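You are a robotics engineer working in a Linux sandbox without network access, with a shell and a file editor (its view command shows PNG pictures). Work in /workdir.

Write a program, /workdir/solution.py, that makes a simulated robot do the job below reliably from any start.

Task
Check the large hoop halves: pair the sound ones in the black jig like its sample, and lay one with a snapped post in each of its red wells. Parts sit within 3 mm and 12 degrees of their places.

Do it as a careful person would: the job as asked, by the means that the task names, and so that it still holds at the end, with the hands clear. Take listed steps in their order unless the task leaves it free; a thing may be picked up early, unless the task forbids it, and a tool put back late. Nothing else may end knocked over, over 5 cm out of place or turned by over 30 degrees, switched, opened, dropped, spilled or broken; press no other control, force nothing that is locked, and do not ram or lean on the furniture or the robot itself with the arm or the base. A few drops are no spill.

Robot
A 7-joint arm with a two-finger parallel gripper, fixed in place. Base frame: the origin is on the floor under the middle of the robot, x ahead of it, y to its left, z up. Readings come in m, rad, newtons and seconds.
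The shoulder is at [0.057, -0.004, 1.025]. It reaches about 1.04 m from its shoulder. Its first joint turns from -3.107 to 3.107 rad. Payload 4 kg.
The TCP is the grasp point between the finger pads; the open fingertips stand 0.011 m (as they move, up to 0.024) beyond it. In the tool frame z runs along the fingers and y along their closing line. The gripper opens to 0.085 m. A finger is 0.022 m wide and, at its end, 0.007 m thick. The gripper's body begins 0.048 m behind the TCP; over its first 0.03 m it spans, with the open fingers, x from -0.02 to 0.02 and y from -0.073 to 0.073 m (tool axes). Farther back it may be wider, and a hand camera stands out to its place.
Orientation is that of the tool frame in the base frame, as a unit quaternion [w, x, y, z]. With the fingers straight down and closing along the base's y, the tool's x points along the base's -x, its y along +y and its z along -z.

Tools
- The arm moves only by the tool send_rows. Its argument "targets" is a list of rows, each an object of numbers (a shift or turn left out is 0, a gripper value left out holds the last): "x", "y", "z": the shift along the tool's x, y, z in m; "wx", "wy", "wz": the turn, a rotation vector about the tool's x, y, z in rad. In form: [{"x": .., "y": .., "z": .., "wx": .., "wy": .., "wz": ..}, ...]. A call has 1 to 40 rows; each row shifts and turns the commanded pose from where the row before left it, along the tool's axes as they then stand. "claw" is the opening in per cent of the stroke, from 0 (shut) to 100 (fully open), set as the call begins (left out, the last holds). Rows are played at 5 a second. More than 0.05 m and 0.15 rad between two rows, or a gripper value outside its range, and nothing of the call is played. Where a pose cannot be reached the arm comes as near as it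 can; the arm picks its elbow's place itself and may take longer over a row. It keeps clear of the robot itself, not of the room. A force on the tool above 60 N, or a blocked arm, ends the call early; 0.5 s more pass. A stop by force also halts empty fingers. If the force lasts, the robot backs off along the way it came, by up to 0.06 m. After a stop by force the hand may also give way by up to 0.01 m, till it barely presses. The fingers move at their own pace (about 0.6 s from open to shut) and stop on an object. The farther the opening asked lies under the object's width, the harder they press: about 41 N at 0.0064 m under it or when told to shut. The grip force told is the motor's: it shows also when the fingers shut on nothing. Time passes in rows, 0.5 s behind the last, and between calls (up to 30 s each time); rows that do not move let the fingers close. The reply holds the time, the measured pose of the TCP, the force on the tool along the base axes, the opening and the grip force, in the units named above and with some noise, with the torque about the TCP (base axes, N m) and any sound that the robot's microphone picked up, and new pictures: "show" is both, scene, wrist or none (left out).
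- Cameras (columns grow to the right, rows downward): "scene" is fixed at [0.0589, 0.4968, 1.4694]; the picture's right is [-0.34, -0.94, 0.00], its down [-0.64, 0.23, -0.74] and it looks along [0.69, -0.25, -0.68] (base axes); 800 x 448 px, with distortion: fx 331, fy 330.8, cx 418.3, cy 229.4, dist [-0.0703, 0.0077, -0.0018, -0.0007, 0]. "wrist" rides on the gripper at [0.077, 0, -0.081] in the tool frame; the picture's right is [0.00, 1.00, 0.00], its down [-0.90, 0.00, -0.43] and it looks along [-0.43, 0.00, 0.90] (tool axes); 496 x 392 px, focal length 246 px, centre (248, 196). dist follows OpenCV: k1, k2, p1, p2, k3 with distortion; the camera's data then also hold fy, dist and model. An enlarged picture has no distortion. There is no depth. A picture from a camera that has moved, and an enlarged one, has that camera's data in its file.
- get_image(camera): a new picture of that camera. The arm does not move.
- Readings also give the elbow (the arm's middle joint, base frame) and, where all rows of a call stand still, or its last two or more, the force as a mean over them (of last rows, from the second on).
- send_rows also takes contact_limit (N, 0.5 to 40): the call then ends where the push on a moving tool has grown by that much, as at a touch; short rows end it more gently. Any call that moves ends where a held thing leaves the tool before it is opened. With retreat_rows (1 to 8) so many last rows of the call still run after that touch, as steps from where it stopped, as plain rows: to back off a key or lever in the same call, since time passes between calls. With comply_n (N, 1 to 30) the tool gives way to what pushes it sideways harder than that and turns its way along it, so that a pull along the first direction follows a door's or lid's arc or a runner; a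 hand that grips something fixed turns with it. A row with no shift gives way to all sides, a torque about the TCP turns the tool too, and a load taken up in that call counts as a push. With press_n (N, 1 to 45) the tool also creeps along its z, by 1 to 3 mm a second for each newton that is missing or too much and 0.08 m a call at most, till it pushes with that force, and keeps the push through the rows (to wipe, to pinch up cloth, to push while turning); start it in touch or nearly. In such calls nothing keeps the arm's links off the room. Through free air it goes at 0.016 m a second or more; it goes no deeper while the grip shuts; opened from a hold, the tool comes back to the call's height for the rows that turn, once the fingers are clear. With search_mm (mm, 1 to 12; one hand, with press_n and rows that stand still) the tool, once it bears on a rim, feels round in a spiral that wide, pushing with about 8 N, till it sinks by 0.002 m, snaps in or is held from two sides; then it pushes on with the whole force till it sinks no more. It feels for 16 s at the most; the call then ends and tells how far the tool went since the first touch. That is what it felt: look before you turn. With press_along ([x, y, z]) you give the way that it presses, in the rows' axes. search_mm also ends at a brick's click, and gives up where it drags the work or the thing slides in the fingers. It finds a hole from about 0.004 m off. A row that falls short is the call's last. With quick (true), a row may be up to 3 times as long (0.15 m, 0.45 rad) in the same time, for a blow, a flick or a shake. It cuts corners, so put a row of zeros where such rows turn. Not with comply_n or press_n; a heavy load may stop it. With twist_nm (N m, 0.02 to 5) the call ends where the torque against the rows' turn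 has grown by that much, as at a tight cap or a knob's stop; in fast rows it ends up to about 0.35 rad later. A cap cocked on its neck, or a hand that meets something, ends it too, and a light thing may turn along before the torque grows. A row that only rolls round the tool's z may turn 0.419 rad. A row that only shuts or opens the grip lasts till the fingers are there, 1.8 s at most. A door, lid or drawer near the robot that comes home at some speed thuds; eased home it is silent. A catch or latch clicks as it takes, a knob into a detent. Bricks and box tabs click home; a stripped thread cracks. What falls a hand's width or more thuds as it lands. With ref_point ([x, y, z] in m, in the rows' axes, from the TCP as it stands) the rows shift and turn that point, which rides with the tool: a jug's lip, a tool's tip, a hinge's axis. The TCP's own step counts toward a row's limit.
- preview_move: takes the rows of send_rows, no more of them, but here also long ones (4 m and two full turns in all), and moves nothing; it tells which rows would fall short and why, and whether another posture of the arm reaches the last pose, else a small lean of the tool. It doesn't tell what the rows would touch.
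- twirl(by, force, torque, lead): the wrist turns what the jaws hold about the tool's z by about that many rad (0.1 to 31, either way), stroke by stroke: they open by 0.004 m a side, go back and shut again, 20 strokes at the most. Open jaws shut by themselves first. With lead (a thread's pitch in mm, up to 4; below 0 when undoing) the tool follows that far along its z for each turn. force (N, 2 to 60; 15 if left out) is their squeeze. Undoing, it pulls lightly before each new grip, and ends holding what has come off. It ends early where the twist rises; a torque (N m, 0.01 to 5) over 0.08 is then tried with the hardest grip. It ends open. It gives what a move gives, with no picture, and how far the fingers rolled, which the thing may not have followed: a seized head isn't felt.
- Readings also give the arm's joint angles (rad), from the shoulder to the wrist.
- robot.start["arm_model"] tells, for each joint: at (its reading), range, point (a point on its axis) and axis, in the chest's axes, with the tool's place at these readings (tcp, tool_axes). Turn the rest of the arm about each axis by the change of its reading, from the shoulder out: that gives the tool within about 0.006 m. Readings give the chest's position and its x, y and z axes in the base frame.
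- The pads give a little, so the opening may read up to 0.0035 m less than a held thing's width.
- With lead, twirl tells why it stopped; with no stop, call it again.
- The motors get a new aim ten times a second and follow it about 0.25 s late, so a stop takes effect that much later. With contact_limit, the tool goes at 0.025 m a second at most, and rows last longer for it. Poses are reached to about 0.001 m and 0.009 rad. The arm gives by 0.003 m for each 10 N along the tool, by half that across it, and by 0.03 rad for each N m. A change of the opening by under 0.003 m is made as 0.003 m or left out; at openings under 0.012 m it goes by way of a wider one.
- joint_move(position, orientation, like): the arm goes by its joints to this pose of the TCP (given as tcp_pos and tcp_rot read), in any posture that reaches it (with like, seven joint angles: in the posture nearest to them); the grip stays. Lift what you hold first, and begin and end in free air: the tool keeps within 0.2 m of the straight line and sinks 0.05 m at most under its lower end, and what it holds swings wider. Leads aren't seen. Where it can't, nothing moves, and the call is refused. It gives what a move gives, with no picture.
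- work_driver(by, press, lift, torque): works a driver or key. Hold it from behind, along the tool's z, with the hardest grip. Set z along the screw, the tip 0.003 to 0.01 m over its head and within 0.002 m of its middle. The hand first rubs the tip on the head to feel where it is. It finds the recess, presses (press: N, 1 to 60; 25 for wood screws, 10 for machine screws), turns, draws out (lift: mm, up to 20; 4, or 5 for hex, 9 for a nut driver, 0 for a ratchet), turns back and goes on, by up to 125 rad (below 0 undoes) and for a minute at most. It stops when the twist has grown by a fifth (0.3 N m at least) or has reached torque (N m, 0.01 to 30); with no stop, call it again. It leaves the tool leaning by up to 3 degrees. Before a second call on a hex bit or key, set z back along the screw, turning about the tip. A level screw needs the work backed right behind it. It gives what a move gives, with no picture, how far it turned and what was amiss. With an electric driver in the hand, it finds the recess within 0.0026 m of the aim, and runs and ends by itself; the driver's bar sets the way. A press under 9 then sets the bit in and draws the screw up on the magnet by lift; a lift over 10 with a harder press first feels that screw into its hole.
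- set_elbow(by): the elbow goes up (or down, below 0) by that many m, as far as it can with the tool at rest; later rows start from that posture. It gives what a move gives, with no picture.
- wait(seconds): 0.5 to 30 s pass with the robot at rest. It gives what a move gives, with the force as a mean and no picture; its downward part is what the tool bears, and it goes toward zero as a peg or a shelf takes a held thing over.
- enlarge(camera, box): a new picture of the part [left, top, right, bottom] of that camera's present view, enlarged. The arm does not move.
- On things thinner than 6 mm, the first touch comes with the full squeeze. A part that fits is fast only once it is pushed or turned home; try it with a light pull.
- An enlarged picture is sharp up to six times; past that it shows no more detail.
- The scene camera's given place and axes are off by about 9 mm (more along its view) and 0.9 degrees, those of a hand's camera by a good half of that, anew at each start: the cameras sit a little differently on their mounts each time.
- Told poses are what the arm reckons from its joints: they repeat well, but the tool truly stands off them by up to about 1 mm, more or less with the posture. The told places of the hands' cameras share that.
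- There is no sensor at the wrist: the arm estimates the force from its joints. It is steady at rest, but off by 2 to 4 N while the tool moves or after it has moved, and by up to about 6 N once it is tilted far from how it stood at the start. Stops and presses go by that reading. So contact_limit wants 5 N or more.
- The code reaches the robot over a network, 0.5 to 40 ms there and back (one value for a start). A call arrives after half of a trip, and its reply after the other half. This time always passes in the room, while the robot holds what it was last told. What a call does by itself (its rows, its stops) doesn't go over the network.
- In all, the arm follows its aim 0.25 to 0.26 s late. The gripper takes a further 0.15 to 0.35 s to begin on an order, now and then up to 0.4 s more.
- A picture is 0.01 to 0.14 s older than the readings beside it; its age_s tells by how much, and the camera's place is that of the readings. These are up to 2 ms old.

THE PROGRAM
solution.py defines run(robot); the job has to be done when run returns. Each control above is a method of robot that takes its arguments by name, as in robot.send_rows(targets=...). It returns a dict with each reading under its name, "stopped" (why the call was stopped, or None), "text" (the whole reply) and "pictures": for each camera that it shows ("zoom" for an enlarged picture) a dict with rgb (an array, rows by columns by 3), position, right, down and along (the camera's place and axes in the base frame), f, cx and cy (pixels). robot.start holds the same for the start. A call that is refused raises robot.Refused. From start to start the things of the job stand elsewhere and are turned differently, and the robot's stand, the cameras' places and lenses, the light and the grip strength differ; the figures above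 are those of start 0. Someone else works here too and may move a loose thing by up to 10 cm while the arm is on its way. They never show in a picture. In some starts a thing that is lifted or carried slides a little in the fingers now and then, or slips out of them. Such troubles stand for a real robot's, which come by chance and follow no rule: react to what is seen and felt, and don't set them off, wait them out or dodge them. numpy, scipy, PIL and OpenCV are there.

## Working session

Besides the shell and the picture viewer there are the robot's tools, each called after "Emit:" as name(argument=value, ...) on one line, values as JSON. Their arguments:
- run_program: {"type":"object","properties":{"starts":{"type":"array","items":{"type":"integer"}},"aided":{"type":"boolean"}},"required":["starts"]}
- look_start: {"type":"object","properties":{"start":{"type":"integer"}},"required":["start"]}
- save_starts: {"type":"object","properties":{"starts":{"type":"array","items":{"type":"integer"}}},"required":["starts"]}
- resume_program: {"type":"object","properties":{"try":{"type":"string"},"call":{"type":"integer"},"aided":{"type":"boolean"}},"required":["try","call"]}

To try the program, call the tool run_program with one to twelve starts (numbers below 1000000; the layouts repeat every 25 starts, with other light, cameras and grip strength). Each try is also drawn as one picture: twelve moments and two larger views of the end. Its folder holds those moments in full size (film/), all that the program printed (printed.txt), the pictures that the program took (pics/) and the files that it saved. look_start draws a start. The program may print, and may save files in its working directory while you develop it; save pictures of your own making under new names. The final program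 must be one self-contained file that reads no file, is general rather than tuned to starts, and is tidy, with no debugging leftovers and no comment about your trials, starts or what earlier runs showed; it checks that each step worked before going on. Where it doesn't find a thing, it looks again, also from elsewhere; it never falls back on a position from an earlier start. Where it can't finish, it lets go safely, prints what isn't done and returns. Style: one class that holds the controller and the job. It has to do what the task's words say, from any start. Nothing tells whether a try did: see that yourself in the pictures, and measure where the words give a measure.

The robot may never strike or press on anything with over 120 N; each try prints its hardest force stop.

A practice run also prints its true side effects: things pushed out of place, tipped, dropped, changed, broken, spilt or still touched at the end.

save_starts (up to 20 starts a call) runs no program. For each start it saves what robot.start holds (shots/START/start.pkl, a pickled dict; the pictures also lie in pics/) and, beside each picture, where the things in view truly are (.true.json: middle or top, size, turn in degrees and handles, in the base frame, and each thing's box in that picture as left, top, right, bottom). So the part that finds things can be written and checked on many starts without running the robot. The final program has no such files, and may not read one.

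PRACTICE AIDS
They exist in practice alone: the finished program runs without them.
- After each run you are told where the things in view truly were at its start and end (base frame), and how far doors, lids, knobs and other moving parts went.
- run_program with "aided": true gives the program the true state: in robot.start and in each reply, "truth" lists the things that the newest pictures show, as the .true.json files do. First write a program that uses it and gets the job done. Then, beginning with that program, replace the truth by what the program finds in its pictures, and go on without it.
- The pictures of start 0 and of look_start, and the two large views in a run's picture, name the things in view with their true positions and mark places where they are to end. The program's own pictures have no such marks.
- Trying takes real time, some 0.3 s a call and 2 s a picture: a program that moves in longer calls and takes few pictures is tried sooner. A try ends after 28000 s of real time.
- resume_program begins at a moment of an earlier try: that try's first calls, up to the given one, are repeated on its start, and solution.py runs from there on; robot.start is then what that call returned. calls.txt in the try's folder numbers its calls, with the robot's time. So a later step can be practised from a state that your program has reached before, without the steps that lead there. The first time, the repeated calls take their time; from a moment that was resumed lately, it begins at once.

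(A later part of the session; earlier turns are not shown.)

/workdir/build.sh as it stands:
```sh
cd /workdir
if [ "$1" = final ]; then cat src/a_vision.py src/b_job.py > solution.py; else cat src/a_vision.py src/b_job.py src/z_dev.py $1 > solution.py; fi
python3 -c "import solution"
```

```bash
cd /workdir && cat src/a_vision.py
```

```text
"""Sort the large hoop halves: sound pairs into the jig's nests, broken ones into its wells.

Lengths are in metres and angles in radians.  The jig's frame has its origin on the table
under the plate's middle, x towards the wells and y towards the labels.  A half's frame is
that of the nest it would sit in: origin under the hoop's centre, knuckle at -y, post at +y.
"""
import itertools
from collections import Counter, namedtuple
from contextlib import suppress

import cv2
import numpy as np
from scipy.ndimage import binary_opening, distance_transform_edt, map_coordinates
from scipy.optimize import least_squares
from scipy.spatial.transform import Rotation

MM = 0.001
UP = np.array([0.0, 0.0, 1.0])

# The jig.
PLATE = np.array([133, 61]) * MM
FLOOR, RIM, WELL_RIM = 6 * MM, 8.5 * MM, 10.5 * MM
NESTS = np.array([(x, y, 0) for y in (19, -29) for x in (-102, -52, -2, 48)]) * MM + FLOOR * UP
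BOSS, GROOVE, COLLAR = 10.25 * MM, 17.15 * MM, 19.9 * MM    # radii of a nest's three walls
STOPS = NESTS + [-0.85 * MM, 13.75 * MM, RIM - FLOOR]
STOP_AREA = 61 * MM ** 2
WELLS = np.array([(104, 19.5, 0), (104, -29.5, 0)]) * MM + FLOOR * UP

# The halves.  Angles along the hoop count from the knuckle.
RING, HEIGHT, KNUCKLE = 14 * MM, 7.5 * MM, 2.58 * MM
SIDE = {"post": -1, "broken": -1, "catch": 1}
WALL_FROM = np.radians(13.4)
WALL_TO = {-1: np.radians(145.5), 1: np.radians(152.4)}
WALL_TOP = {-1: HEIGHT, 1: 6.9 * MM}
KNUCKLE_TOP = {-1: 3.45 * MM, 1: HEIGHT}
POST_TO, POST_TOP = np.radians(202), 4.0 * MM
MIDDLE = np.array([7.5 * MM, -2 * MM, HEIGHT / 2])

# The hand.  Its frame is the tool's, moved out to the fingertips.
TIP, STROKE, PAD = 24 * MM, 85.3 * MM, 11 * MM
FINGERS_DOWN = np.diag([1.0, -1.0, -1.0])
TOUCH = 8.0
CLEAR_HEIGHT, CARRY_HEIGHT, HOVER = 80 * MM, 28 * MM, 20 * MM
SURROUNDINGS = 70 * MM

View = namedtuple("View", "rgb pos rot f centre")
Frame = namedtuple("Frame", "pos rot")
# A half's lie is flat, upturned or standing (on edge).
Half = namedtuple("Half", "kind pos rot score lie", defaults=(np.eye(3), 0, "flat"))
Grip = namedtuple("Grip", "pos rot opening shut cost")

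# Where the halves belong, in the order of work: each catch's knuckle lies over its post half's.
PLACES = [Half(kind, nest) for nest in NESTS[1:] for kind in ("post", "catch")]
PLACES += [Half("broken", well + [8 * MM, 2 * MM, 0]) for well in WELLS]
SAMPLE = [Half(kind, NESTS[0]) for kind in ("post", "catch")]


# ---------------------------------------------------------------- geometry

def wrap(angle):
    return (angle + np.pi) % (2 * np.pi) - np.pi


def about_z(angle):
    c, s = np.cos(angle), np.sin(angle)
    return np.array([[c, -s, 0], [s, c, 0], [0, 0, 1]])


def turn(vector):
    return cv2.Rodrigues(np.asarray(vector, float))[0]


def bearing(vector):
    return np.arctan2(vector[1], vector[0])


def yaw_of(thing):
    return bearing(thing.rot[:, 1]) - np.pi / 2


def lean_of(thing):
    return np.arccos(np.clip(thing.rot[2, 2], -1, 1))


def to_world(frame, points):
    return frame.pos + np.asarray(points) @ frame.rot.T


def to_local(frame, points):
    return (np.asarray(points) - frame.pos) @ frame.rot


def placed(frame, thing):
    """A thing given in this frame, as it stands in the room."""
    return thing._replace(pos=to_world(frame, thing.pos), rot=frame.rot @ thing.rot)


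def relative(frame, thing):
    """A thing in the room, as it stands in this frame."""
    return thing._replace(pos=to_local(frame, thing.pos), rot=frame.rot.T @ thing.rot)


def raised(thing, height):
    return thing._replace(pos=thing.pos + height * UP)


def flat_distance(a, b):
    return np.linalg.norm((np.asarray(a) - b)[..., :2], axis=-1)


def radial(side, angles):
    """Unit vectors from the hoop's centre to these angles along a half."""
    return np.stack([side * np.sin(angles), -np.cos(angles), np.zeros_like(angles)], -1)


def wall(side, share):
    """Outward directions and half thickness of the wall at these shares of its length."""
    out = radial(side, WALL_FROM + (WALL_TO[side] - WALL_FROM) * share)
    return out, (1.53 + 0.66 * np.sin(np.pi * share))[:, None] * MM


def knuckle_rim(side, angles):
    out = np.stack([side * np.cos(angles), np.sin(angles), np.zeros_like(angles)], -1)
    return out * KNUCKLE + [0, -RING, KNUCKLE_TOP[side]], out


def outline(side):
    """Points on the edges of a half's upper faces, and their outward normals."""
    out, thick = wall(side, np.linspace(0.03, 0.97, 22))
    points, normals = [out * (RING + thick), out * (RING - thick)], [out, -out]
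    across = RING + np.linspace(-0.8, 0.8, 6)[:, None] * MM
    for end, facing in [(WALL_TO[side], 1)] + [(WALL_FROM, -1)] * (side < 0):
        points.append(across * radial(side, end))
        normals.append(np.tile(radial(side, end + facing * np.pi / 2), (6, 1)))
    rim, rim_out = knuckle_rim(side, np.radians(np.linspace(65, 295, 14)))
    return np.vstack([np.vstack(points) + WALL_TOP[side] * UP, rim]), np.vstack(normals + [rim_out])


def middle(half):
    return to_world(half, MIDDLE * [SIDE[half.kind], 1, 1])


def standing_half(point, rot):
    """A half of unknown kind on edge at this point, along y, to be laid down towards x."""
    return Half("catch", point - rot @ (MIDDLE * [1, 1, 0]), rot, lie="standing")


def on_jig(jig, half):
    return bool(np.all(abs(to_local(jig, middle(half))[:2]) < PLATE + 5 * MM))


def fits_place(half, place):
    """Whether a half lies at this place and, in a nest, wholly within the groove."""
    out, thick = wall(SIDE[half.kind], np.linspace(0, 1, 15))
    radii = flat_distance(to_world(half, out * RING), place.pos)[:, None]
    overlap = max((radii + thick - GROOVE).max(), (BOSS - radii + thick).max())
    return (flat_distance(middle(half), middle(place)) < 2.4 * MM
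            and abs(wrap(yaw_of(half))) < np.radians(9)
            and (place.kind == "broken" or overlap < 0.6 * MM))


# ---------------------------------------------------------------- pictures

def make_view(picture, mount):
    """A picture with its camera's place corrected by the mount's shift and turn."""
    rot = np.array([picture["right"], picture["down"], picture["along"]]).T
    return View(np.asarray(picture["rgb"]), picture["position"] + rot @ mount[:3],
                rot @ turn(mount[3:]), picture["f"],
                np.array([picture["cx"], picture["cy"]]) - 0.5)


def project(view, points):
    local = to_local(view, points)
    return local[..., :2] / np.maximum(local[..., 2:], MM) * view.f + view.centre


def unproject(view, pixels, height):
    flat = (np.asarray(pixels, float) - view.centre) / view.f
    rays = np.concatenate([flat, np.ones_like(flat[..., :1])], -1) @ view.rot.T
    return view.pos + rays * (height - view.pos[2]) / np.minimum(rays[..., 2:], -0.01)


def sample(view, image, points):
    """Values of a one-channel image at points in the room; nan outside the picture."""
    pixels = project(view, points)
    return map_coordinates(image, [pixels[..., 1], pixels[..., 0]], order=1, cval=np.nan)


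def pixel_size(view, point):
    return to_local(view, point)[2] / view.f


def whiteness(view):
    """Low on the table, the jig, the stops and the wells; high on a half's upper face."""
    return cv2.GaussianBlur(view.rgb.astype(np.float32), (0, 0), 0.6).min(2)


def unexplained(view, jig, halves):
    """The whiteness, with these halves and the jig's wells, stops and labels painted out."""
    white = whiteness(view)
    mask = (view.rgb[..., 2] < 0.66 * view.rgb[..., 0]).astype(np.uint8)
    labels = [(x, y, FLOOR) for x in (-PLATE[0], PLATE[0]) for y in (42 * MM, PLATE[1])]
    pieces = [to_world(jig, labels)]
    for half in halves:
        end = POST_TO if half.kind == "post" else WALL_TO[1]
        out = radial(SIDE[half.kind], np.linspace(-0.25, end + 0.1, 14))
        ring = np.stack([out * (RING + across) + height * UP
                         for across in (-3 * MM, 3 * MM) for height in (2 * MM, HEIGHT)], 1)
        pieces += list(to_world(half, np.concatenate([ring[:-1], ring[1:]], 1)))
    for piece in pieces:
        cv2.fillConvexPoly(mask, cv2.convexHull(np.round(project(view, piece)).astype(np.int32)), 1)
    return np.where(cv2.dilate(mask, None), np.float32(np.percentile(white, 30)), white)


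def yellow_spots(view):
    """Centres and pixel areas of the yellow patches that lie wholly in the picture."""
    red, green, blue = view.rgb.astype(np.float32).transpose(2, 0, 1)
    yellow = (np.minimum(red, green) - blue > 0.22 * red + 8) & (red > 0.9 * green)
    bridge = np.ones((5, 5))
    yellow = cv2.morphologyEx(yellow.astype(np.uint8), cv2.MORPH_CLOSE, bridge)
    count, labels, boxes, _ = cv2.connectedComponentsWithStats(yellow)
    spots = []
    for label in range(1, count):
        left, top, width, height, area = boxes[label]
        if area < 4 or min(left, top, red.shape[1] - left - width, red.shape[0] - top - height) < 3:
            continue
        window = np.s_[top - 1:top + height + 1, left - 1:left + width + 1]
        patch = labels[window] == label
        level = red[window] / np.percentile(red[window][patch], 80)
        weight = np.clip((level - 0.62) / 0.16, 0, 1) * cv2.dilate(patch.astype(np.uint8), None)
        moments = cv2.moments(weight)
        spots.append([left - 1 + moments["m10"] / moments["m00"],
                      top - 1 + moments["m01"] / moments["m00"], moments["m00"]])
    spots = np.reshape(spots, (-1, 3))
    return spots[:, :2], spots[:, 2]


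def find_jig(view):
    """The jig's frame, from the grid of yellow stops with the red wells at its end."""
    pixels, _ = yellow_spots(view)
    rays = unproject(view, pixels, view.pos[2] - 1) - view.pos
    seen, model = rays[:, 0] + 1j * rays[:, 1], STOPS[:, 0] + 1j * STOPS[:, 1]
    rgb = view.rgb.astype(np.float32)
    redness = rgb[..., 0] / (rgb[..., 1] + 10)
    best, best_count = None, 4
    for a in range(len(seen)):
        for b, m in itertools.product(np.argsort(abs(seen - seen[a]))[1:5], (0, 1, 2, 4, 5, 6)):
            scale = (model[m + 1] - model[m]) / (seen[b] - seen[a])
            misses = abs((seen - seen[a]) * scale + model[m] - model[:, None])
            hit = misses.min(1) < 6 * MM
            if hit.sum() <= best_count or not 0.1 < abs(scale) < 0.9:
                continue
            scale, shift = np.polyfit(seen[misses.argmin(1)[hit]], model[hit], 1)
            origin = -shift / scale * abs(scale)
            jig = Frame(view.pos + [origin.real, origin.imag, -abs(scale) - RIM],
                        about_z(-np.angle(scale)))
            corners = WELLS[:, None] + np.array([(-1, -1, 0), (1, 1, 0), (1, -1, 0)]) * 16 * MM
            if np.sum(sample(view, redness, to_world(jig, corners)) > 1.25) >= 3:
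                best, best_count = jig, hit.sum()
    return best


def match_stops(view, jig, reach):
    """Indices and pixels of the stops that show whole, within reach of their places."""
    pixels, areas = yellow_spots(view)
    places = unproject(view, pixels, jig.pos[2] + RIM)
    depths = to_local(view, places)[:, 2]
    sizes = areas * depths ** 3 / view.f ** 2 / (view.pos[2] - jig.pos[2] - RIM) / STOP_AREA
    misses = flat_distance(places[:, None], to_world(jig, STOPS))
    good = (misses.min(1) < reach) & (abs(np.log(sizes)) < 0.15 + 30 * reach)
    return misses.argmin(1)[good], pixels[good]


def fit_mount(pictures, mount, jig):
    """The camera mount and jig frame that fit the stops in all pictures, and the misses."""
    def unpack(x):
        return x[:6], Frame(x[6:9], about_z(x[9]))

    def misses(x):
        mount, jig = unpack(x)
        parts = []
        for picture, (stops, pixels) in zip(pictures, matches):
            places = unproject(make_view(picture, mount), pixels, jig.pos[2] + RIM)
            parts.append((places - to_world(jig, STOPS[stops]))[:, :2].ravel())
        return np.concatenate(parts)

    spread = np.array([0.005, 0.005, 0.012, 0.008, 0.008, 0.008])
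    x = np.r_[mount, jig.pos, yaw_of(jig)]
    for reach in (20 * MM, 4 * MM, 1.2 * MM):
        mount, jig = unpack(x)
        matches = [match_stops(make_view(picture, mount), jig, reach) for picture in pictures]
        x = least_squares(lambda x: np.r_[misses(x) / (0.3 * MM), x[:6] / spread], x,
                          loss="soft_l1", x_scale=MM).x
    return *unpack(x), misses(x)


def track_jig(view, table):
    """The jig's frame on a table of known height, or None if it doesn't show."""
    def misses(x):
        return (places - to_world(unpack(x), STOPS[stops]))[:, :2].ravel() / (0.25 * MM)

    def unpack(x):
        return Frame(np.r_[x[:2], table], about_z(x[2]))

    rough = find_jig(view)
    if rough is None:
        return None
    x = np.r_[unproject(view, project(view, rough.pos), table)[:2], yaw_of(rough)]
    stops, pixels = match_stops(view, unpack(x), 6 * MM)
    if len(stops) < 3:
        return None
    places = unproject(view, pixels, table + RIM)
    return unpack(least_squares(misses, x, loss="soft_l1", x_scale=MM).x)


def align_nests(view, jig):
    """The jig's frame, shifted onto the nests' dark walls in a close view, or None.

    The walls show poorly in the hand's shadow, so small shifts are preferred.
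    """
    out = radial(1, np.linspace(0, 2 * np.pi, 48, endpoint=False))
    points, normals = [], []
    for nest in to_world(jig, NESTS):
        for radius, facing in ((BOSS, 1), (GROOVE, -1), (COLLAR, 1)):
            foot = nest + radius * out
            shows = facing * ((view.pos - foot) * out).sum(1) > 0.02
            points += [foot + (RIM - FLOOR) * UP, foot[shows]]
            normals += [facing * out, -facing * out[shows]]
    points, normals = np.vstack(points), np.vstack(normals)
    grey = cv2.GaussianBlur(view.rgb.astype(np.float32).max(2), (0, 0), 1.0)
    grey = np.log(np.minimum(grey, np.percentile(grey, 60)) + 8)
    seen = np.isfinite(sample(view, grey, points))
    shifts = ground_grid(np.zeros(3), 1.8 * MM, 0.12 * MM).reshape(-1, 1, 3)
    lit, dark = (sample(view, grey, shifts + (points + side * 0.2 * MM * normals)[seen])
                 for side in (-1, 1))
    scores = np.nansum(np.tanh(4 * (lit - dark)), 1) - 5 * np.sum((shifts[:, 0] / MM) ** 2, 1)
    return Frame(jig.pos + shifts[scores.argmax(), 0], jig.rot) if scores.max() > 17 else None


def ground_grid(centre, half_size, step):
    line = np.arange(-round(half_size / step), round(half_size / step) + 1) * step
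    x, y = np.meshgrid(line, line)
    return centre + np.stack([x, y, np.zeros_like(x)], -1)


def spot_arcs(view, white, centre, half_size):
    """The middles of the bright arcs of a half's size in a square of the table."""
    step, radius = 1.25 * MM, 16
    grid = ground_grid(centre + HEIGHT * UP, half_size + radius * step, step)
    patch = np.nan_to_num(sample(view, white, grid))
    out, thick = wall(1, np.linspace(0, 1, 16))
    shape = np.vstack([out * (RING + thick), (out * (RING - thick))[::-1]]) - MIDDLE
    likeness = 0
    for yaw in np.radians(np.arange(0, 360, 15)):
        mask = np.zeros((2 * radius + 1, 2 * radius + 1), np.uint8)
        corners = ((shape @ about_z(yaw).T)[:, :2] / step + radius) * 16
        cv2.fillPoly(mask, [np.round(corners).astype(np.int32)], 1, shift=4)
        halo = cv2.dilate(mask, None, iterations=3) - mask
        inner, outer, power = (
            cv2.filter2D(image, -1, (part / part.sum()).astype(np.float32))
            for image, part in ((patch, mask), (patch, halo), (patch ** 2, halo)))
        unrest = np.sqrt(np.maximum(power - outer ** 2, 0))
        likeness = np.maximum(likeness, (inner - outer) / (unrest + 12))
    inside = np.s_[radius:-radius, radius:-radius]
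    peaks = (likeness > 1.2) & (likeness == cv2.dilate(likeness, np.ones((21, 21))))
    return grid[inside][peaks[inside]] - HEIGHT / 2 * UP


def spot_lumps(view, white, centre, half_size):
    """The bright patches of a half's length in a square of the table, as halves on edge."""
    step = 0.8 * MM
    grid = ground_grid(centre + RIM * UP, half_size, step)
    patch = np.nan_to_num(sample(view, white, grid), nan=255)
    patch = cv2.morphologyEx(patch, cv2.MORPH_CLOSE, np.ones((5, 5)))
    bright = (cv2.morphologyEx(patch, cv2.MORPH_TOPHAT, np.ones((21, 21))) > 45).astype(np.uint8)
    contours, lumps = [], []
    for mask in (bright, cv2.morphologyEx(bright, cv2.MORPH_CLOSE, np.ones((17, 17)))):
        contours += cv2.findContours(mask, cv2.RETR_LIST, cv2.CHAIN_APPROX_SIMPLE)[0]
    for contour in contours:
        corners = cv2.boxPoints(cv2.minAreaRect(contour)) * step + grid[0, 0, :2]
        short, long = sorted(np.diff(corners[:3], axis=0), key=np.linalg.norm)
        if 20 * MM < np.hypot(*long) < 42 * MM and 4 * MM < np.hypot(*short) < 22 * MM:
            lumps.append(standing_half(np.r_[corners.mean(0), centre[2]], about_z(bearing(short))))
    return lumps


def guess_halves(view, white, near, reach):
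    """For either hand of half, the flat pose round this point that looks most like it."""
    step, radius = 0.5 * MM, 19 * MM
    top = near + HEIGHT / 2 * UP
    patch = sample(view, white, ground_grid(top, radius + reach, step))
    if np.isnan(patch).mean() > 0.8:
        return []
    patch = np.nan_to_num(patch, nan=np.nanmedian(patch)).astype(np.float32)
    slope = (top - view.pos) / (view.pos[2] - top[2])
    size = 2 * round(radius / step) + 1
    guesses = []
    for kind in ("broken", "catch"):
        side = SIDE[kind]
        out, thick = wall(side, np.linspace(0, 1, 16))
        shapes = [np.vstack([out * (RING + thick), (out * (RING - thick))[::-1]]) + HEIGHT * UP,
                  knuckle_rim(side, np.linspace(0, 2 * np.pi, 12))[0]]
        offset = middle(Half(kind, np.zeros(3)))
        options = []
        for yaw in np.radians(np.arange(0, 360, 5)):
            rot, mask = about_z(yaw), np.zeros((size, size), np.uint8)
            for shape in shapes:
                flat = (shape - offset) @ rot.T + np.outer(shape[:, 2] - HEIGHT, slope)
                corners = np.round((flat[:, :2] + radius) / step * 16).astype(np.int32)
                cv2.fillPoly(mask, [corners], 1, shift=4)
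            halo = cv2.dilate(mask, None, iterations=3) - mask
            pattern = (mask / mask.sum() - halo / halo.sum()).astype(np.float32)
            _, score, _, at = cv2.minMaxLoc(cv2.matchTemplate(patch, pattern, cv2.TM_CCORR))
            shift = np.r_[np.array(at) * step - reach, 0]
            options.append(Half(kind, near + shift - rot @ offset, rot, score))
        guesses.append(max(options, key=lambda half: half.score))
    return guesses


def bright_edges(view, white, points, normals, span):
    """Where, along each normal, a bright face ends; and whether there is such an edge."""
    steps = np.linspace(-span, span, 31)
    lines = sample(view, white, points[:, None] + normals[:, None] * steps[:, None])
    inside = np.isfinite(lines).all(1)
    lines = np.nan_to_num(lines)
    darkest = 15 + lines[:, 15:].argmin(1)
    low = lines[np.arange(len(lines)), darkest][:, None]
    lines = np.where(np.arange(31) > darkest[:, None], low, lines) - low
    contrast = lines.max(1)
    bright = np.clip(4 * lines / (contrast[:, None] + 1e-6) - 1.5, 0, 1)
    reach = np.maximum.accumulate(bright[:, ::-1], 1).sum(1) - 15.5
    found = inside & (contrast > max(20, 0.45 * np.percentile(contrast, 75)))
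    return points + normals * (reach * span / 15)[:, None], found


def fit_half(view, white, guess, loose=False):
    """Fit a half's outline to the picture; if loose, its height and lean may change too.

    The score is the share of the outline that lies on an edge.
    """
    points, normals = outline(SIDE[guess.kind])
    pixel = pixel_size(view, guess.pos)
    noise = 0.06 * MM + 0.3 * pixel
    pivot = middle(guess)
    spread = np.r_[5 * MM, 5 * MM, 1.5 * MM if loose else 1e-6, [0.1 if loose else 1e-5] * 2,
                   0.5, 0.3 * pixel]

    def moved(x):
        rot = turn(x[3:6])
        return guess._replace(pos=pivot + x[:3] + rot @ (guess.pos - pivot), rot=rot @ guess.rot)

    def misses(x):
        half = moved(x)
        eye = to_local(half, view.pos)
        rays = to_local(half, edges) - eye
        on_face = eye + rays * ((points[:, 2] - eye[2]) / rays[:, 2])[:, None]
        return (((on_face - points) * normals).sum(1) - x[6])[found] / noise

    x = np.zeros(7)
    for span in (2.0 * MM, 1.3 * MM, 0.7 * MM, 0.5 * MM):
        half = moved(x)
        edges, found = bright_edges(view, white, to_world(half, points), normals @ half.rot.T,
                                    span + 1.5 * pixel)
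        x = spread * least_squares(lambda y: np.r_[misses(y * spread), np.repeat(y / 3, 9)],
                                   x / spread, loss="cauchy", max_nfev=15).x
    return moved(x)._replace(score=np.sum(abs(misses(x)) < 2) / len(points))


def post_shows(view, white, half):
    """The share of the post's outer stretch along which a thin bright wire is seen."""
    out = radial(-1, np.linspace(np.radians(166), POST_TO - 0.07, 12))
    radii = RING + np.linspace(-2.4, 2.4, 25) * MM
    lines = sample(view, white, to_world(half, out[:, None] * radii[:, None] + POST_TOP * UP))
    ground = np.maximum(lines[:, :9].min(1), lines[:, -9:].min(1))
    spine = wall(-1, np.linspace(0.1, 0.9, 9))[0] * RING + HEIGHT * UP
    face = sample(view, white, to_world(half, spine))
    return np.mean(lines[:, 8:17].max(1) - ground > 0.25 * (np.median(face) - np.median(ground)))


def kind_of(view, white, half):
    if half.kind == "catch":
        return "catch"
    return "post" if post_shows(view, white, half) > 0.4 else "broken"


def underside_shows(view, half):
    """Near 0 for a half that lies right way up, near 1 for an upturned one.

    Upturned, it has the shape of the other hand of half, but its own length.
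    """
    side = SIDE[half.kind]
    angles = np.array([-KNUCKLE / RING, WALL_TO[side], WALL_TO[side]])
    ends = (radial(side, angles) * (RING + np.array([[0], [-MM], [MM]]))
            + np.outer([KNUCKLE_TOP[side], WALL_TOP[side], WALL_TOP[side]], UP))
    ends = to_world(half, ends)
    onward = radial(side, angles + np.sign(angles) * np.pi / 2) @ half.rot.T
    edges, found = bright_edges(view, whiteness(view), ends, onward, 2.8 * MM)
    knuckle, *tip = np.where(found, ((edges - ends) * onward).sum(1), np.inf)
    excess = (knuckle + min(tip)) / RING
    return excess / (WALL_TO[-side] - WALL_TO[side]) if np.isfinite(excess) else 0


def read_half(view, novel, near, reach, loose):
    """The half whose middle lies within reach of this point, with its kind, or None."""
    white = whiteness(view)
    fits = [fit_half(view, white, guess, loose) for guess in guess_halves(view, novel, near, reach)]
    half = max(fits, key=lambda half: half.score, default=None)
    if half is None or half.score < 0.6:
        return None
    return half._replace(kind=kind_of(view, white, half))


def clearance_maps(view, half, jig):
    """Round a half, the distances to any other thing and to bulky things beside the jig."""
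    def distances(mask):
        if not mask.any():
            return np.full(mask.shape, SURROUNDINGS)
        return MM * (distance_transform_edt(~mask) - distance_transform_edt(mask))

    grid = ground_grid(middle(half) + 2 * MM * UP, SURROUNDINGS, MM)
    smooth = cv2.GaussianBlur(view.rgb.astype(np.float32) + 1, (0, 0), 1.5)
    red, green, blue = (sample(view, smooth[..., channel], grid) for channel in range(3))
    on_plate = (abs(to_local(jig, grid)[..., :2]) < PLATE + 3 * MM).all(-1)
    things = red / green > 0.82
    bulky = binary_opening(things & ~on_plate, np.ones((11, 11)))
    if on_jig(jig, half):
        white = np.minimum(red, blue)
        things = np.where(on_plate, white > 1.8 * np.nanmedian(white[on_plate]), things)
    own = to_local(half, grid)
    itself = (flat_distance(own, 0) < RING + 4.5 * MM) & (own[..., 0] * SIDE[half.kind] > -8 * MM)
    if half.lie == "standing":
        itself = flat_distance(grid, middle(half)) < 21 * MM
    return distances(binary_opening(things & ~itself, np.ones((2, 2)))), distances(bulky)


def is_bare(view, point, radius):
    """Whether nothing but table shows within this radius of a point."""
    grid = ground_grid(point, radius, MM)
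    smooth = cv2.GaussianBlur(view.rgb.astype(np.float32) + 1, (0, 0), 1.5)
    things = sample(view, smooth[..., 0] / smooth[..., 1], grid) > 0.82
    return np.sum(things & (flat_distance(grid, point) < radius)) < 8
```

```bash
cd /workdir && sed -n 296,356p src/b_job.py && cat src/z_dev.py && cat sb.py && cat fin.py && cat ev.sh
```

```text
        view = self.zoom(point, size)
        novel = unexplained(view, self.jig, self.in_place())
        return read_half(view, novel, point, reach, stray), view

    def look_at(self, listed):
        """A listed half as it is seen from close by, or None; and the view of it."""
        point = np.r_[middle(listed)[:2], self.jig.pos[2]]
        self.travel(self.viewpoint(point + HEIGHT / 2 * UP), opening=38 * MM, rest=2)
        half, view = self.read(point, 2 * SURROUNDINGS, 6 * MM)
        if half is not None:
            upturned = not on_jig(self.jig, half) and underside_shows(view, half) > 0.5
            return half._replace(lie="upturned" if upturned else "flat"), view
        for lump in spot_lumps(view, unexplained(view, self.jig, self.in_place()), point, 0.05):
            if flat_distance(middle(lump), point) < 10 * MM:
                swing = about_z(np.pi * (lump.rot[:, 0] @ listed.rot[:, 0] < 0))
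                return placed(Frame(middle(lump) - swing @ middle(lump), swing), lump), view
        return None, view

    def sweep(self, depth, spacing):
        """Look along the jig from high up and list the new halves; returns other bright lumps."""
        lumps = []
        for along in spacing * np.arange(-2, 3):
            self.travel(self.viewpoint(to_world(self.jig, [along, depth, 0]), distant=True),
                        opening=0, rest=1, show="wrist")
            view, centre = self.view(), to_world(self.jig, [along, depth + 0.08, 0])
            novel = unexplained(view, self.jig, self.in_place())
            lumps += spot_lumps(view, novel, centre, 0.2)
            for point in spot_arcs(view, novel, centre, 0.26):
                half = self.is_new(point, 11 * MM) and self.read(point, 0.07, 8 * MM)[0]
                if half and self.is_new(middle(half), 5 * MM):
                    self.loose.append(half)
        return lumps

    def check_lumps(self, lumps):
        """While a half is missing, look closely at the lumps near where something went wrong."""
        def distance(lump):
            gaps = [flat_distance(middle(lump), spot) for spot in self.mishaps]
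            return min(gaps, default=np.inf) + 0.03 * self.misses_on(lump)

        lumps = sorted((lump for lump in lumps if distance(lump) < 0.16), key=distance)
        while lumps and len(self.loose) < len(self.open_places()):
            point = middle(lumps[0])
            half = self.is_new(point, 8 * MM) and self.look_at(lumps[0])[0]
            if half and self.is_new(middle(half), 5 * MM):
                self.loose.append(half)
            lumps = [lump for lump in lumps if flat_distance(middle(lump), point) > 8 * MM]

    def survey(self):
        """Find every half that isn't yet in its place; look closely at a kind that is over."""
        self.loose = []
        for depth, spacing in ((-0.06, 0.15), (-0.15, 0.2), (0.03, 0.12)):
            lumps = self.sweep(depth, spacing)
            if self.locate_jig():
                self.loose = []
                continue
            self.check_lumps(lumps)
            over = Counter(half.kind for half in self.loose if half.lie == "flat") - self.wanted()
            looks = [self.look_at(half)[0] if half.kind in over else half for half in self.loose]
            self.loose = [half for half in looks if half is not None]
            if len(self.loose) >= len(self.open_places()):
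                break


# ---- development logging
import pickle, traceback, inspect, builtins
def print(*a):
    with open('dev.txt','a') as f: builtins.print(*a,file=f)
    if str(a[0])[:4] in ('Not ','All ','Stop','Trac'): builtins.print(*a)
FEEL=False
class Tap:
    def __init__(s, robot):
        s.r=robot; s.start=robot.start; s.Refused=robot.Refused; s.n=0; s.truth=None; s.log=[]; s.job=None; s.t=0
    def __getattr__(s, name):
        def call(**kw):
            r=getattr(s.r,name)(**kw); s.n+=1; s.t=r.get('t',s.t)
            if r.get('pictures'):
                s.truth=r.get('truth')
                st=[f.function for f in inspect.stack(0)[1:12] if f.function[0] not in '<_' and f.function not in ('w','move','travel','zoom','run','work','handle')]
                for k,p in r['pictures'].items():
                    p=dict(p);p['rgb']=cv2.imencode('.png',np.asarray(p['rgb']))[1]
                    s.log.append(dict(n=s.n,cam=k,pic=p,stack=st,mount=s.job.mount,jig=s.job.jig and tuple(s.job.jig),truth=s.truth,held=s.job.held and tuple(s.job.held),hand=tuple(s.job.hand()),point=getattr(s.job,'zp',None),seated={k:tuple(v) for k,v in s.job.seated.items()}))
            ls=[l for l in r['text'].split('\n') if any(w in l for w in ('stop','reach','sound','heard','short'))and 'stops so far' not in l]
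            if ls: print('   !!',s.n,name,ls,r.get('tcp_pos'),r.get('gripper_width'),r.get('joint angles'))
            return r
        return call
def fh(h):
    return 'None' if not h else f'{h.kind if h.lie=="flat" else h.lie.upper()+h.kind[0]} {(middle(h)*1000).round(1)} yaw {np.degrees(wrap(yaw_of(h))):.1f} sc {h.score:.2f}'
class Dev(HoopSorter):
    def p(s,*a): print(f'[{s.robot.n} {s.robot.t:.0f}]',*a)
    def tr(s,P):
        T=[t for t in s.robot.truth or [] if 'half' in t['name']]
        if not T: return ''
        t=min(T,key=lambda t:np.linalg.norm(t['centre']-P))
        return f"| T {t['name'][:6]} {t['centre']} {t['yaw']} {t['tilt']}" if flat_distance(t['centre'],P)<.02 else '| T none'
    def zoom(s,point,size):
        s.zp=point; s.zv=super().zoom(point,size); return s.zv
    def calibrate(s):
        r=super().calibrate(); s.p('calib',r,s.mount,s.jig.pos,np.degrees(yaw_of(s.jig)).round(2))
        if FEEL:
            for k,hd in ((5,np.pi),(2,0)):
                P=placed(s.jig,Frame(NESTS[k]+(RIM-FLOOR)*UP,hand_rot(hd)))
                s.move(raised(P,.03),opening=.03); s.move(raised(P,.003)); s.move(raised(P,-.002),step=.001,trust=0)
                s.p('!! feel',((s.hand().pos-P.pos)*1000).round(1),s.reply['wrist_force']); s.move(raised(P,.03))
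        return r
    def survey(s):
        s.quiet=True; super().survey(); s.quiet=False
        s.p('SURVEY',dict(Counter(('J' if on_jig(s.jig,h) else '')+(h.kind if h.lie=='flat' else h.lie) for h in s.loose)),'open',[PLACES[i].kind[0] for i in s.open_places()],sorted(round(float(h.score),2) for h in s.loose)[:4])
    def inspect_jig(s):
        b=set(s.seated); super().inspect_jig(); s.p('INSPECT lost',b-set(s.seated),s.jig.pos)
    def read(s,point,size,reach):
        h,v=super().read(point,size,reach)
        if not getattr(s,'quiet',0) or (h and h.score<.8): s.p(' read',fh(h),s.tr(point))
        return h,v
    def look_at(s,l):
        h,v=super().look_at(l)
        if l.lie!='flat' or (h and h.lie!='flat') or on_jig(s.jig,l) or getattr(s,'quiet',0): s.p(' LOOK',l.lie,fh(h),h and h.lie!='standing' and round(underside_shows(v,h),2),s.tr(middle(l)))
        return h,v
    def choose_grip(s,h,v):
        g=super().choose_grip(h,v)
        if not g or g.cost: s.p(' GRIP',g and (g.cost,s.angles(g).round(2),g.opening),'r',flat_distance(h.pos,s.shoulder).round(3))
        return g
    def pick(s,h,g):
        r=super().pick(h,g); s.p(' pick' if r else ' PICKFAIL',s.reply['gripper_width'],s.reply['finger_force'],'z',((s.hand().pos[2]-s.jig.pos[2])*1000).round(1)); return r
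    def release(s):
        if not s.holding(): s.p(' RELEASE-EMPTY',s.reply['gripper_width'],s.reply['finger_force'],s.hand().pos)
        super().release()
    def move(s,*g,**k):
        h=s.hand(); r=super().move(*g,**k)
        if not g and s.held is not None: s.p(' drift',((s.hand().pos-h.pos)@s.jig.rot*1000).round(2),np.degrees(s.angles(h)[0]).round())
        return r
    def locate_jig(s):
        j=s.jig; r=super().locate_jig(); t=s.jig
        s.p(' jig' if not r else ' JIGMOVED',((t.pos-j.pos)*1000).round(2),np.degrees(wrap(yaw_of(t)-yaw_of(j))).round(2),len(match_stops(s.view(),s.jig,.005)[0])); return r
    def check_held(s,v):
        e=placed(s.hand(),s.held); r=super().check_held(v);f=fit_half(v,whiteness(v),e);a=align_nests(v,s.jig)
        s.p(' held' if r else ' HELDFAIL',((middle(f)-middle(e))@s.hand().rot*1000).round(2)[:2],np.degrees(wrap(yaw_of(f)-yaw_of(e))).round(1),round(f.score,2),s.reply['gripper_width'],'align',a and (to_local(s.jig,a.pos)[:2]*1000).round(2),(middle(e)[2]*1000).round(1),s.tr(middle(e)))
        return r
    def swing_to(s,p):
        q=s.reply['joint angles']; super().swing_to(p)
        if s.jig: s.p('!! swing',q,s.reply['joint angles'])
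    def settle(s,*a):
        s.ns+=1; return super().settle(*a)
    def insert(s,e):
        s.ns=0;n=s.robot.n; r=super().insert(e); h=relative(e,placed(s.hand(),s.held))
        s.p(' insert' if r and s.ns==1 else ' INSERT',r,s.ns,s.robot.n-n,(h.pos*1000).round(2),np.degrees(wrap(yaw_of(h))).round(1),s.reply['wrist_force']); return r
    def check_seats(s,ii):
        b=dict(s.seated); r=super().check_seats(ii); v=s.zv; a=align_nests(v,s.jig); j=a or s.jig
        for i in ii:
            h=relative(j,fit_half(v,whiteness(v),placed(j,b[i])))
            out, thick = wall(SIDE[h.kind], np.linspace(0, 1, 15));radii = flat_distance(to_world(h, out * RING), PLACES[i].pos)[:, None]
            ov = max((radii + thick - GROOVE).max(), (BOSS - radii + thick).max())
            s.p(' sits' if i in s.seated else ' SITSFAIL',i,((h.pos-PLACES[i].pos)*1000).round(2)[:2],np.degrees(wrap(yaw_of(h))).round(1),'sc',round(h.score,2),'ov',round(ov*1000,2),'al',a and (to_local(s.jig,a.pos)[:2]*1000).round(2),s.tr(middle(placed(s.jig,h))))
        return r
    def handle(s,h,i):
        s.p('HANDLE',i,fh(h)); r=super().handle(h,i)
        if not r: s.p('SETBACK')
        return r
def run(robot):
    np.set_printoptions(suppress=True,linewidth=200,precision=4)
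    tap=Tap(robot); job=tap.job=Dev(tap)
    try: job.run()
    except Exception: print(traceback.format_exc())
    pickle.dump(tap.log,open('log.pkl','wb'))
import sys,glob,cv2,numpy as np,re,json
run=int(sys.argv[1]); rows=[]; sel=sys.argv[2:]
for d in sorted(glob.glob(f'/workdir/runs/{run:03d}_start*'),key=lambda d:int(d.split('start')[1])):
    s=d.split('start')[1]
    if sel and s not in sel: continue
    P=sorted(glob.glob(d+'/pics/*.png'),key=lambda f:int(re.findall(r'/(\d+)_[a-z]+\.png',f)[0]))
    P=[p for p in P if 'scene' not in p]
    J=[json.load(open(p[:-3]+'json')) for p in P]
    # H: high sweep, W: other wrist picture, s: zoom from high up, z: close zoom
    k=''.join(('H' if j['position'][2]>1.055 else 'W') if 'wrist' in p else ('s' if j['position'][2]>1.02 else 'z') for p,j in zip(P,J))
    print(s,re.sub(r'(.)\1*',lambda m:m[1]+str(len(m[0]))+' ',k.replace('s','')))
    A=[m.start()+1 for m in re.finditer('zW',k)][:-1]
    for a in A:
        ims=[cv2.resize(cv2.imread(p),(200,158),interpolation=cv2.INTER_AREA) for p in P[a-3:a+1]]
        r=np.hstack(ims); cv2.putText(r,s+' '+P[a].split('/')[-1],(5,20),0,.6,(0,255,0),2); rows.append(r)
n=len(rows)
if n%2: rows.append(rows[0]*0)
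if rows: cv2.imwrite('/tmp/m.png',np.hstack([np.vstack(rows[:len(rows)//2]),np.vstack(rows[len(rows)//2:])]))
print(len(rows))
import sys,glob,cv2,numpy as np,re
rows=[]
run=int(sys.argv[1]); sel=sys.argv[2:]
for d in sorted(glob.glob(f'/workdir/runs/{run:03d}_start*'),key=lambda d:int(d.split('start')[1])):
    s=d.split('start')[1]
    if sel and s not in sel: continue
    z=sorted(glob.glob(d+'/pics/*_zoom.png'),key=lambda f:int(re.findall(r'(\d+)_zoom',f)[0]))[-9:]
    ims=[]
    for f in z:
        im=cv2.imread(f);h,w=im.shape[:2]
        im=cv2.resize(im[:,(w-h)//2:(w+h)//2],(125,125),interpolation=cv2.INTER_AREA); ims.append(im)
    r=np.hstack(ims); cv2.putText(r,s,(40,70),0,.7,(0,255,0),2); rows.append(r)
cv2.imwrite('/tmp/m.png',np.vstack(rows))
for d in /workdir/runs/$(printf %03d $1)_start${2:-*}; do echo "== $d"; f=$d/dev.txt; [ -f $f ] || f=$d/printed.txt; grep -E 'calib|SURVEY|GRIP|LOOK|FAIL|INSERT|EMPTY|JIGMOVED|!!|lost \{|Trace|Error|Stopped|Not done|All halves' $f | sed -E "s/open \[[^]]*\]//" | cut -c1-${W:-190} | head -n ${N:-22}; done
```

```bash
cd /workdir && python3 sb.py 28 127 154 235; ls; ls runs | tail -30
```

```text
127 H2 W9 H5 W1 z26 W1 z6 H5 W1 z3 W1 z6 H5 W1 z3 W1 z6 H5 W1 z3 W1 z6 H5 W1 z3 W1 z6 H5 W1 z11 W1 z6 H5 W1 z3 W1 z6 H5 W1 z11 W1 z6 H5 W1 z56 W1 z18 
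154 H2 W9 H5 W1 z21 W1 z4 H5 W1 z3 W1 z4 H5 W1 z6 W1 z4 H5 W1 z54 W1 z18 
235 H2 W9 H5 W1 z37 W1 z8 H5 W1 z21 W1 z12 H5 W1 z17 W1 z14 H5 W1 z3 W1 z14 H5 W1 z3 W1 z14 H5 W1 z6 W1 z14 H5 W1 z8 W1 z18 
18
an.py
build.sh
cal0.py
dbg.py
ev.sh
explore_base.py
fin.py
final_v1.py
final_v2.py
geo.py
geo2.py
keep_v1.py
lay.py
lg.py
mont.py
pics
runs
sb.py
shots
solution.py
src
src_v1
src_v2
src_v3
src_v4
st.py
st2.py
start0
t1.py
t10.py
t11.py
t12.py
t13.py
t14.py
t15.py
t16.py
t17.py
t18.py
t19.py
t2.py
t20.py
t21.py
t22.py
t23.py
t24.py
t3.py
t4.py
t5.py
t6.py
t7.py
t8.py
t9.py
024_start6005
024_start7006
024_start8007
024_start9008
025_start13012
025_start14013
025_start15014
025_start16015
025_start17016
025_start18017
025_start19018
025_start20019
025_start21020
025_start22021
025_start23022
025_start24023
026_start16015
027_start16015
028_start100
028_start127
028_start154
028_start181
028_start208
028_start235
028_start262
028_start289
028_start316
028_start343
028_start370
028_start399
```

View /tmp/m.png

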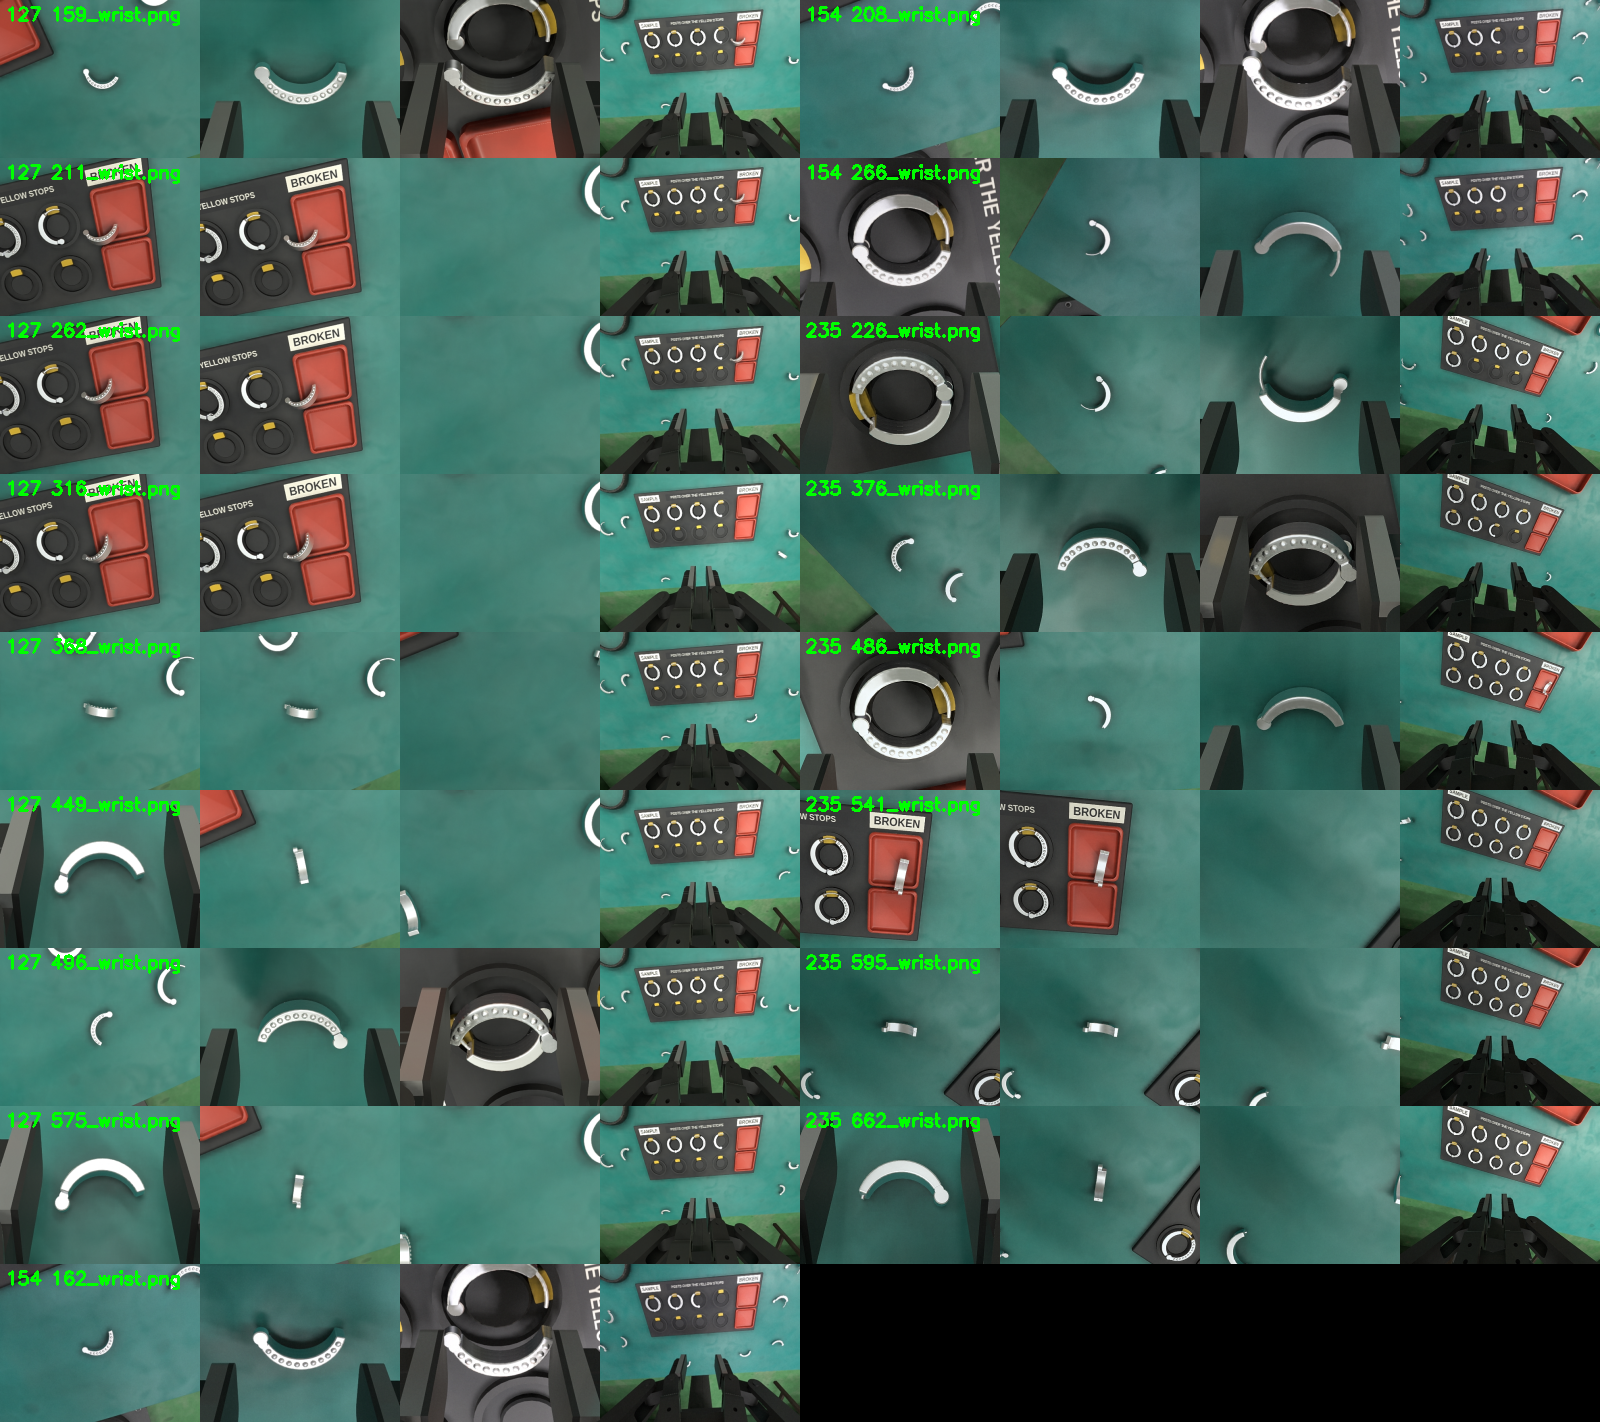

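```bash
cd /workdir && sh build.sh && ls runs/028_start289 && cat start0/pics/000_scene.json | head -50
```

```text
calls.txt
film
film.png
pics
printed.txt
solution.py
{"position": [0.0589, 0.4968, 1.4694], "right": [-0.336, -0.9419, 0.0], "down": [-0.6378, 0.2275, -0.7358], "along": [0.6931, -0.2472, -0.6772], "f": 331.0, "cx": 418.3, "cy": 229.4, "fy": 330.8, "dist": [-0.0703, 0.0077, -0.0018, -0.0007, 0], "model": "radial", "age_s": 0.102}
```

Emit:
run_program(starts=[289,181], aided=true)

```text
start 289: the program ran to its end; ended at 1336 s after 833 calls; force stops 0; side effects: none; picture: runs/029_start289/film.png
truly, at the start (base frame, m): black pairing jig middle [0.725, -0.05, 0.767], turned -90.0 degrees; post half middle [0.612, -0.12, 0.764], turned -128.0 degrees; beaded catch half middle [0.613, 0.062, 0.764], turned -13.0 degrees; post half middle [0.631, -0.062, 0.764], turned -159.0 degrees; broken hoop half middle [0.627, 0.158, 0.764], turned 98.0 degrees; beaded catch half middle [0.598, 0.286, 0.764], turned 107.0 degrees; post half middle [0.754, 0.129, 0.764], turned -180.0 degrees; beaded catch half middle [0.696, 0.253, 0.764], turned -139.0 degrees; post half middle [0.723, 0.183, 0.764], turned -158.0 degrees; beaded catch half middle [0.707, 0.126, 0.764], turned -132.0 degrees; post half middle [0.78, -0.285, 0.764], turned 59.0 degrees; beaded catch half middle [0.688, -0.327, 0.764], turned 44.0 degrees; post half middle [0.683, -0.228, 0.764], turned 149.0 degrees; beaded catch half middle [0.566, -0.186, 0.764], turned 74.0 degrees; broken hoop half middle [0.648, -0.412, 0.764], turned 22.0 degrees; post half middle [0.634, -0.246, 0.764], turned -157.0 degrees
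truly, at the end (base frame, m): black pairing jig middle [0.725, -0.05, 0.767], turned -90.0 degrees; post half middle [0.743, 0.008, 0.77], turned -91.0 degrees; beaded catch half middle [0.742, -0.004, 0.77], turned -90.0 degrees; post half middle [0.744, -0.042, 0.77], turned -92.0 degrees; broken hoop half middle [0.744, -0.156, 0.771], turned -92.0 degrees; beaded catch half middle [0.742, -0.104, 0.77], turned -90.0 degrees; post half middle [0.695, -0.042, 0.77], turned -91.0 degrees; beaded catch half middle [0.694, 0.046, 0.77], turned -90.0 degrees; post half middle [0.695, 0.008, 0.77], turned -91.0 degrees; beaded catch half middle [0.694, -0.054, 0.77], turned -90.0 degrees; post half middle [0.695, -0.093, 0.77], turned -90.0 degrees; beaded catch half middle [0.694, -0.004, 0.77], turned -91.0 degrees; post half middle [0.695, 0.058, 0.77], turned -91.0 degrees; beaded catch half middle [0.743, -0.054, 0.77], turned -91.0 degrees; broken hoop half middle [0.695, -0.155, 0.771], turned -92.0 degrees; post half middle [0.743, -0.092, 0.77], turned -91.0 degrees
All halves are in place.

start 181: the program ran to its end; ended at 701 s after 428 calls; force stops 0; side effects: none; picture: runs/029_start181/film.png
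truly, at the start (base frame, m): black pairing jig middle [0.725, 0.0, 0.767], turned -90.0 degrees; post half middle [0.617, 0.325, 0.764], turned 113.0 degrees; beaded catch half middle [0.573, 0.069, 0.764], turned 94.0 degrees; post half middle [0.751, 0.382, 0.764], turned 52.0 degrees; broken hoop half middle [0.69, 0.245, 0.764], turned 31.0 degrees; beaded catch half middle [0.569, -0.052, 0.764], turned 143.0 degrees; post half middle [0.572, 0.119, 0.764], turned -133.0 degrees; beaded catch half middle [0.738, 0.212, 0.764], turned 0.0 degrees; post half middle [0.656, 0.171, 0.764], turned -171.0 degrees; beaded catch half middle [0.562, -0.266, 0.764], turned 15.0 degrees; post half middle [0.568, 0.002, 0.764], turned -26.0 degrees; beaded catch half middle [0.641, -0.196, 0.764], turned -105.0 degrees; post half middle [0.59, -0.207, 0.764], turned 55.0 degrees; beaded catch half middle [0.68, -0.235, 0.764], turned -92.0 degrees; broken hoop half middle [0.62, 0.007, 0.764], turned 75.0 degrees; post half middle [0.633, -0.286, 0.764], turned -24.0 degrees
truly, at the end (base frame, m): black pairing jig middle [0.725, 0.0, 0.767], turned -90.0 degrees; post half middle [0.696, 0.008, 0.77], turned -91.0 degrees; beaded catch half middle [0.743, -0.055, 0.77], turned -90.0 degrees; post half middle [0.696, -0.043, 0.77], turned -92.0 degrees; broken hoop half middle [0.696, -0.106, 0.771], turned -91.0 degrees; beaded catch half middle [0.743, -0.004, 0.77], turned -90.0 degrees; post half middle [0.744, 0.008, 0.77], turned -91.0 degrees; beaded catch half middle [0.696, -0.055, 0.77], turned -91.0 degrees; post half middle [0.696, 0.108, 0.77], turned -91.0 degrees; beaded catch half middle [0.742, 0.045, 0.77], turned -90.0 degrees; post half middle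 [0.744, 0.057, 0.77], turned -91.0 degrees; beaded catch half middle [0.695, 0.096, 0.77], turned -91.0 degrees; post half middle [0.744, -0.042, 0.77], turned -91.0 degrees; beaded catch half middle [0.695, -0.005, 0.77], turned -90.0 degrees; broken hoop half middle [0.745, -0.106, 0.771], turned -91.0 degrees; post half middle [0.696, 0.057, 0.77], turned -92.0 degrees
All halves are in place.
```

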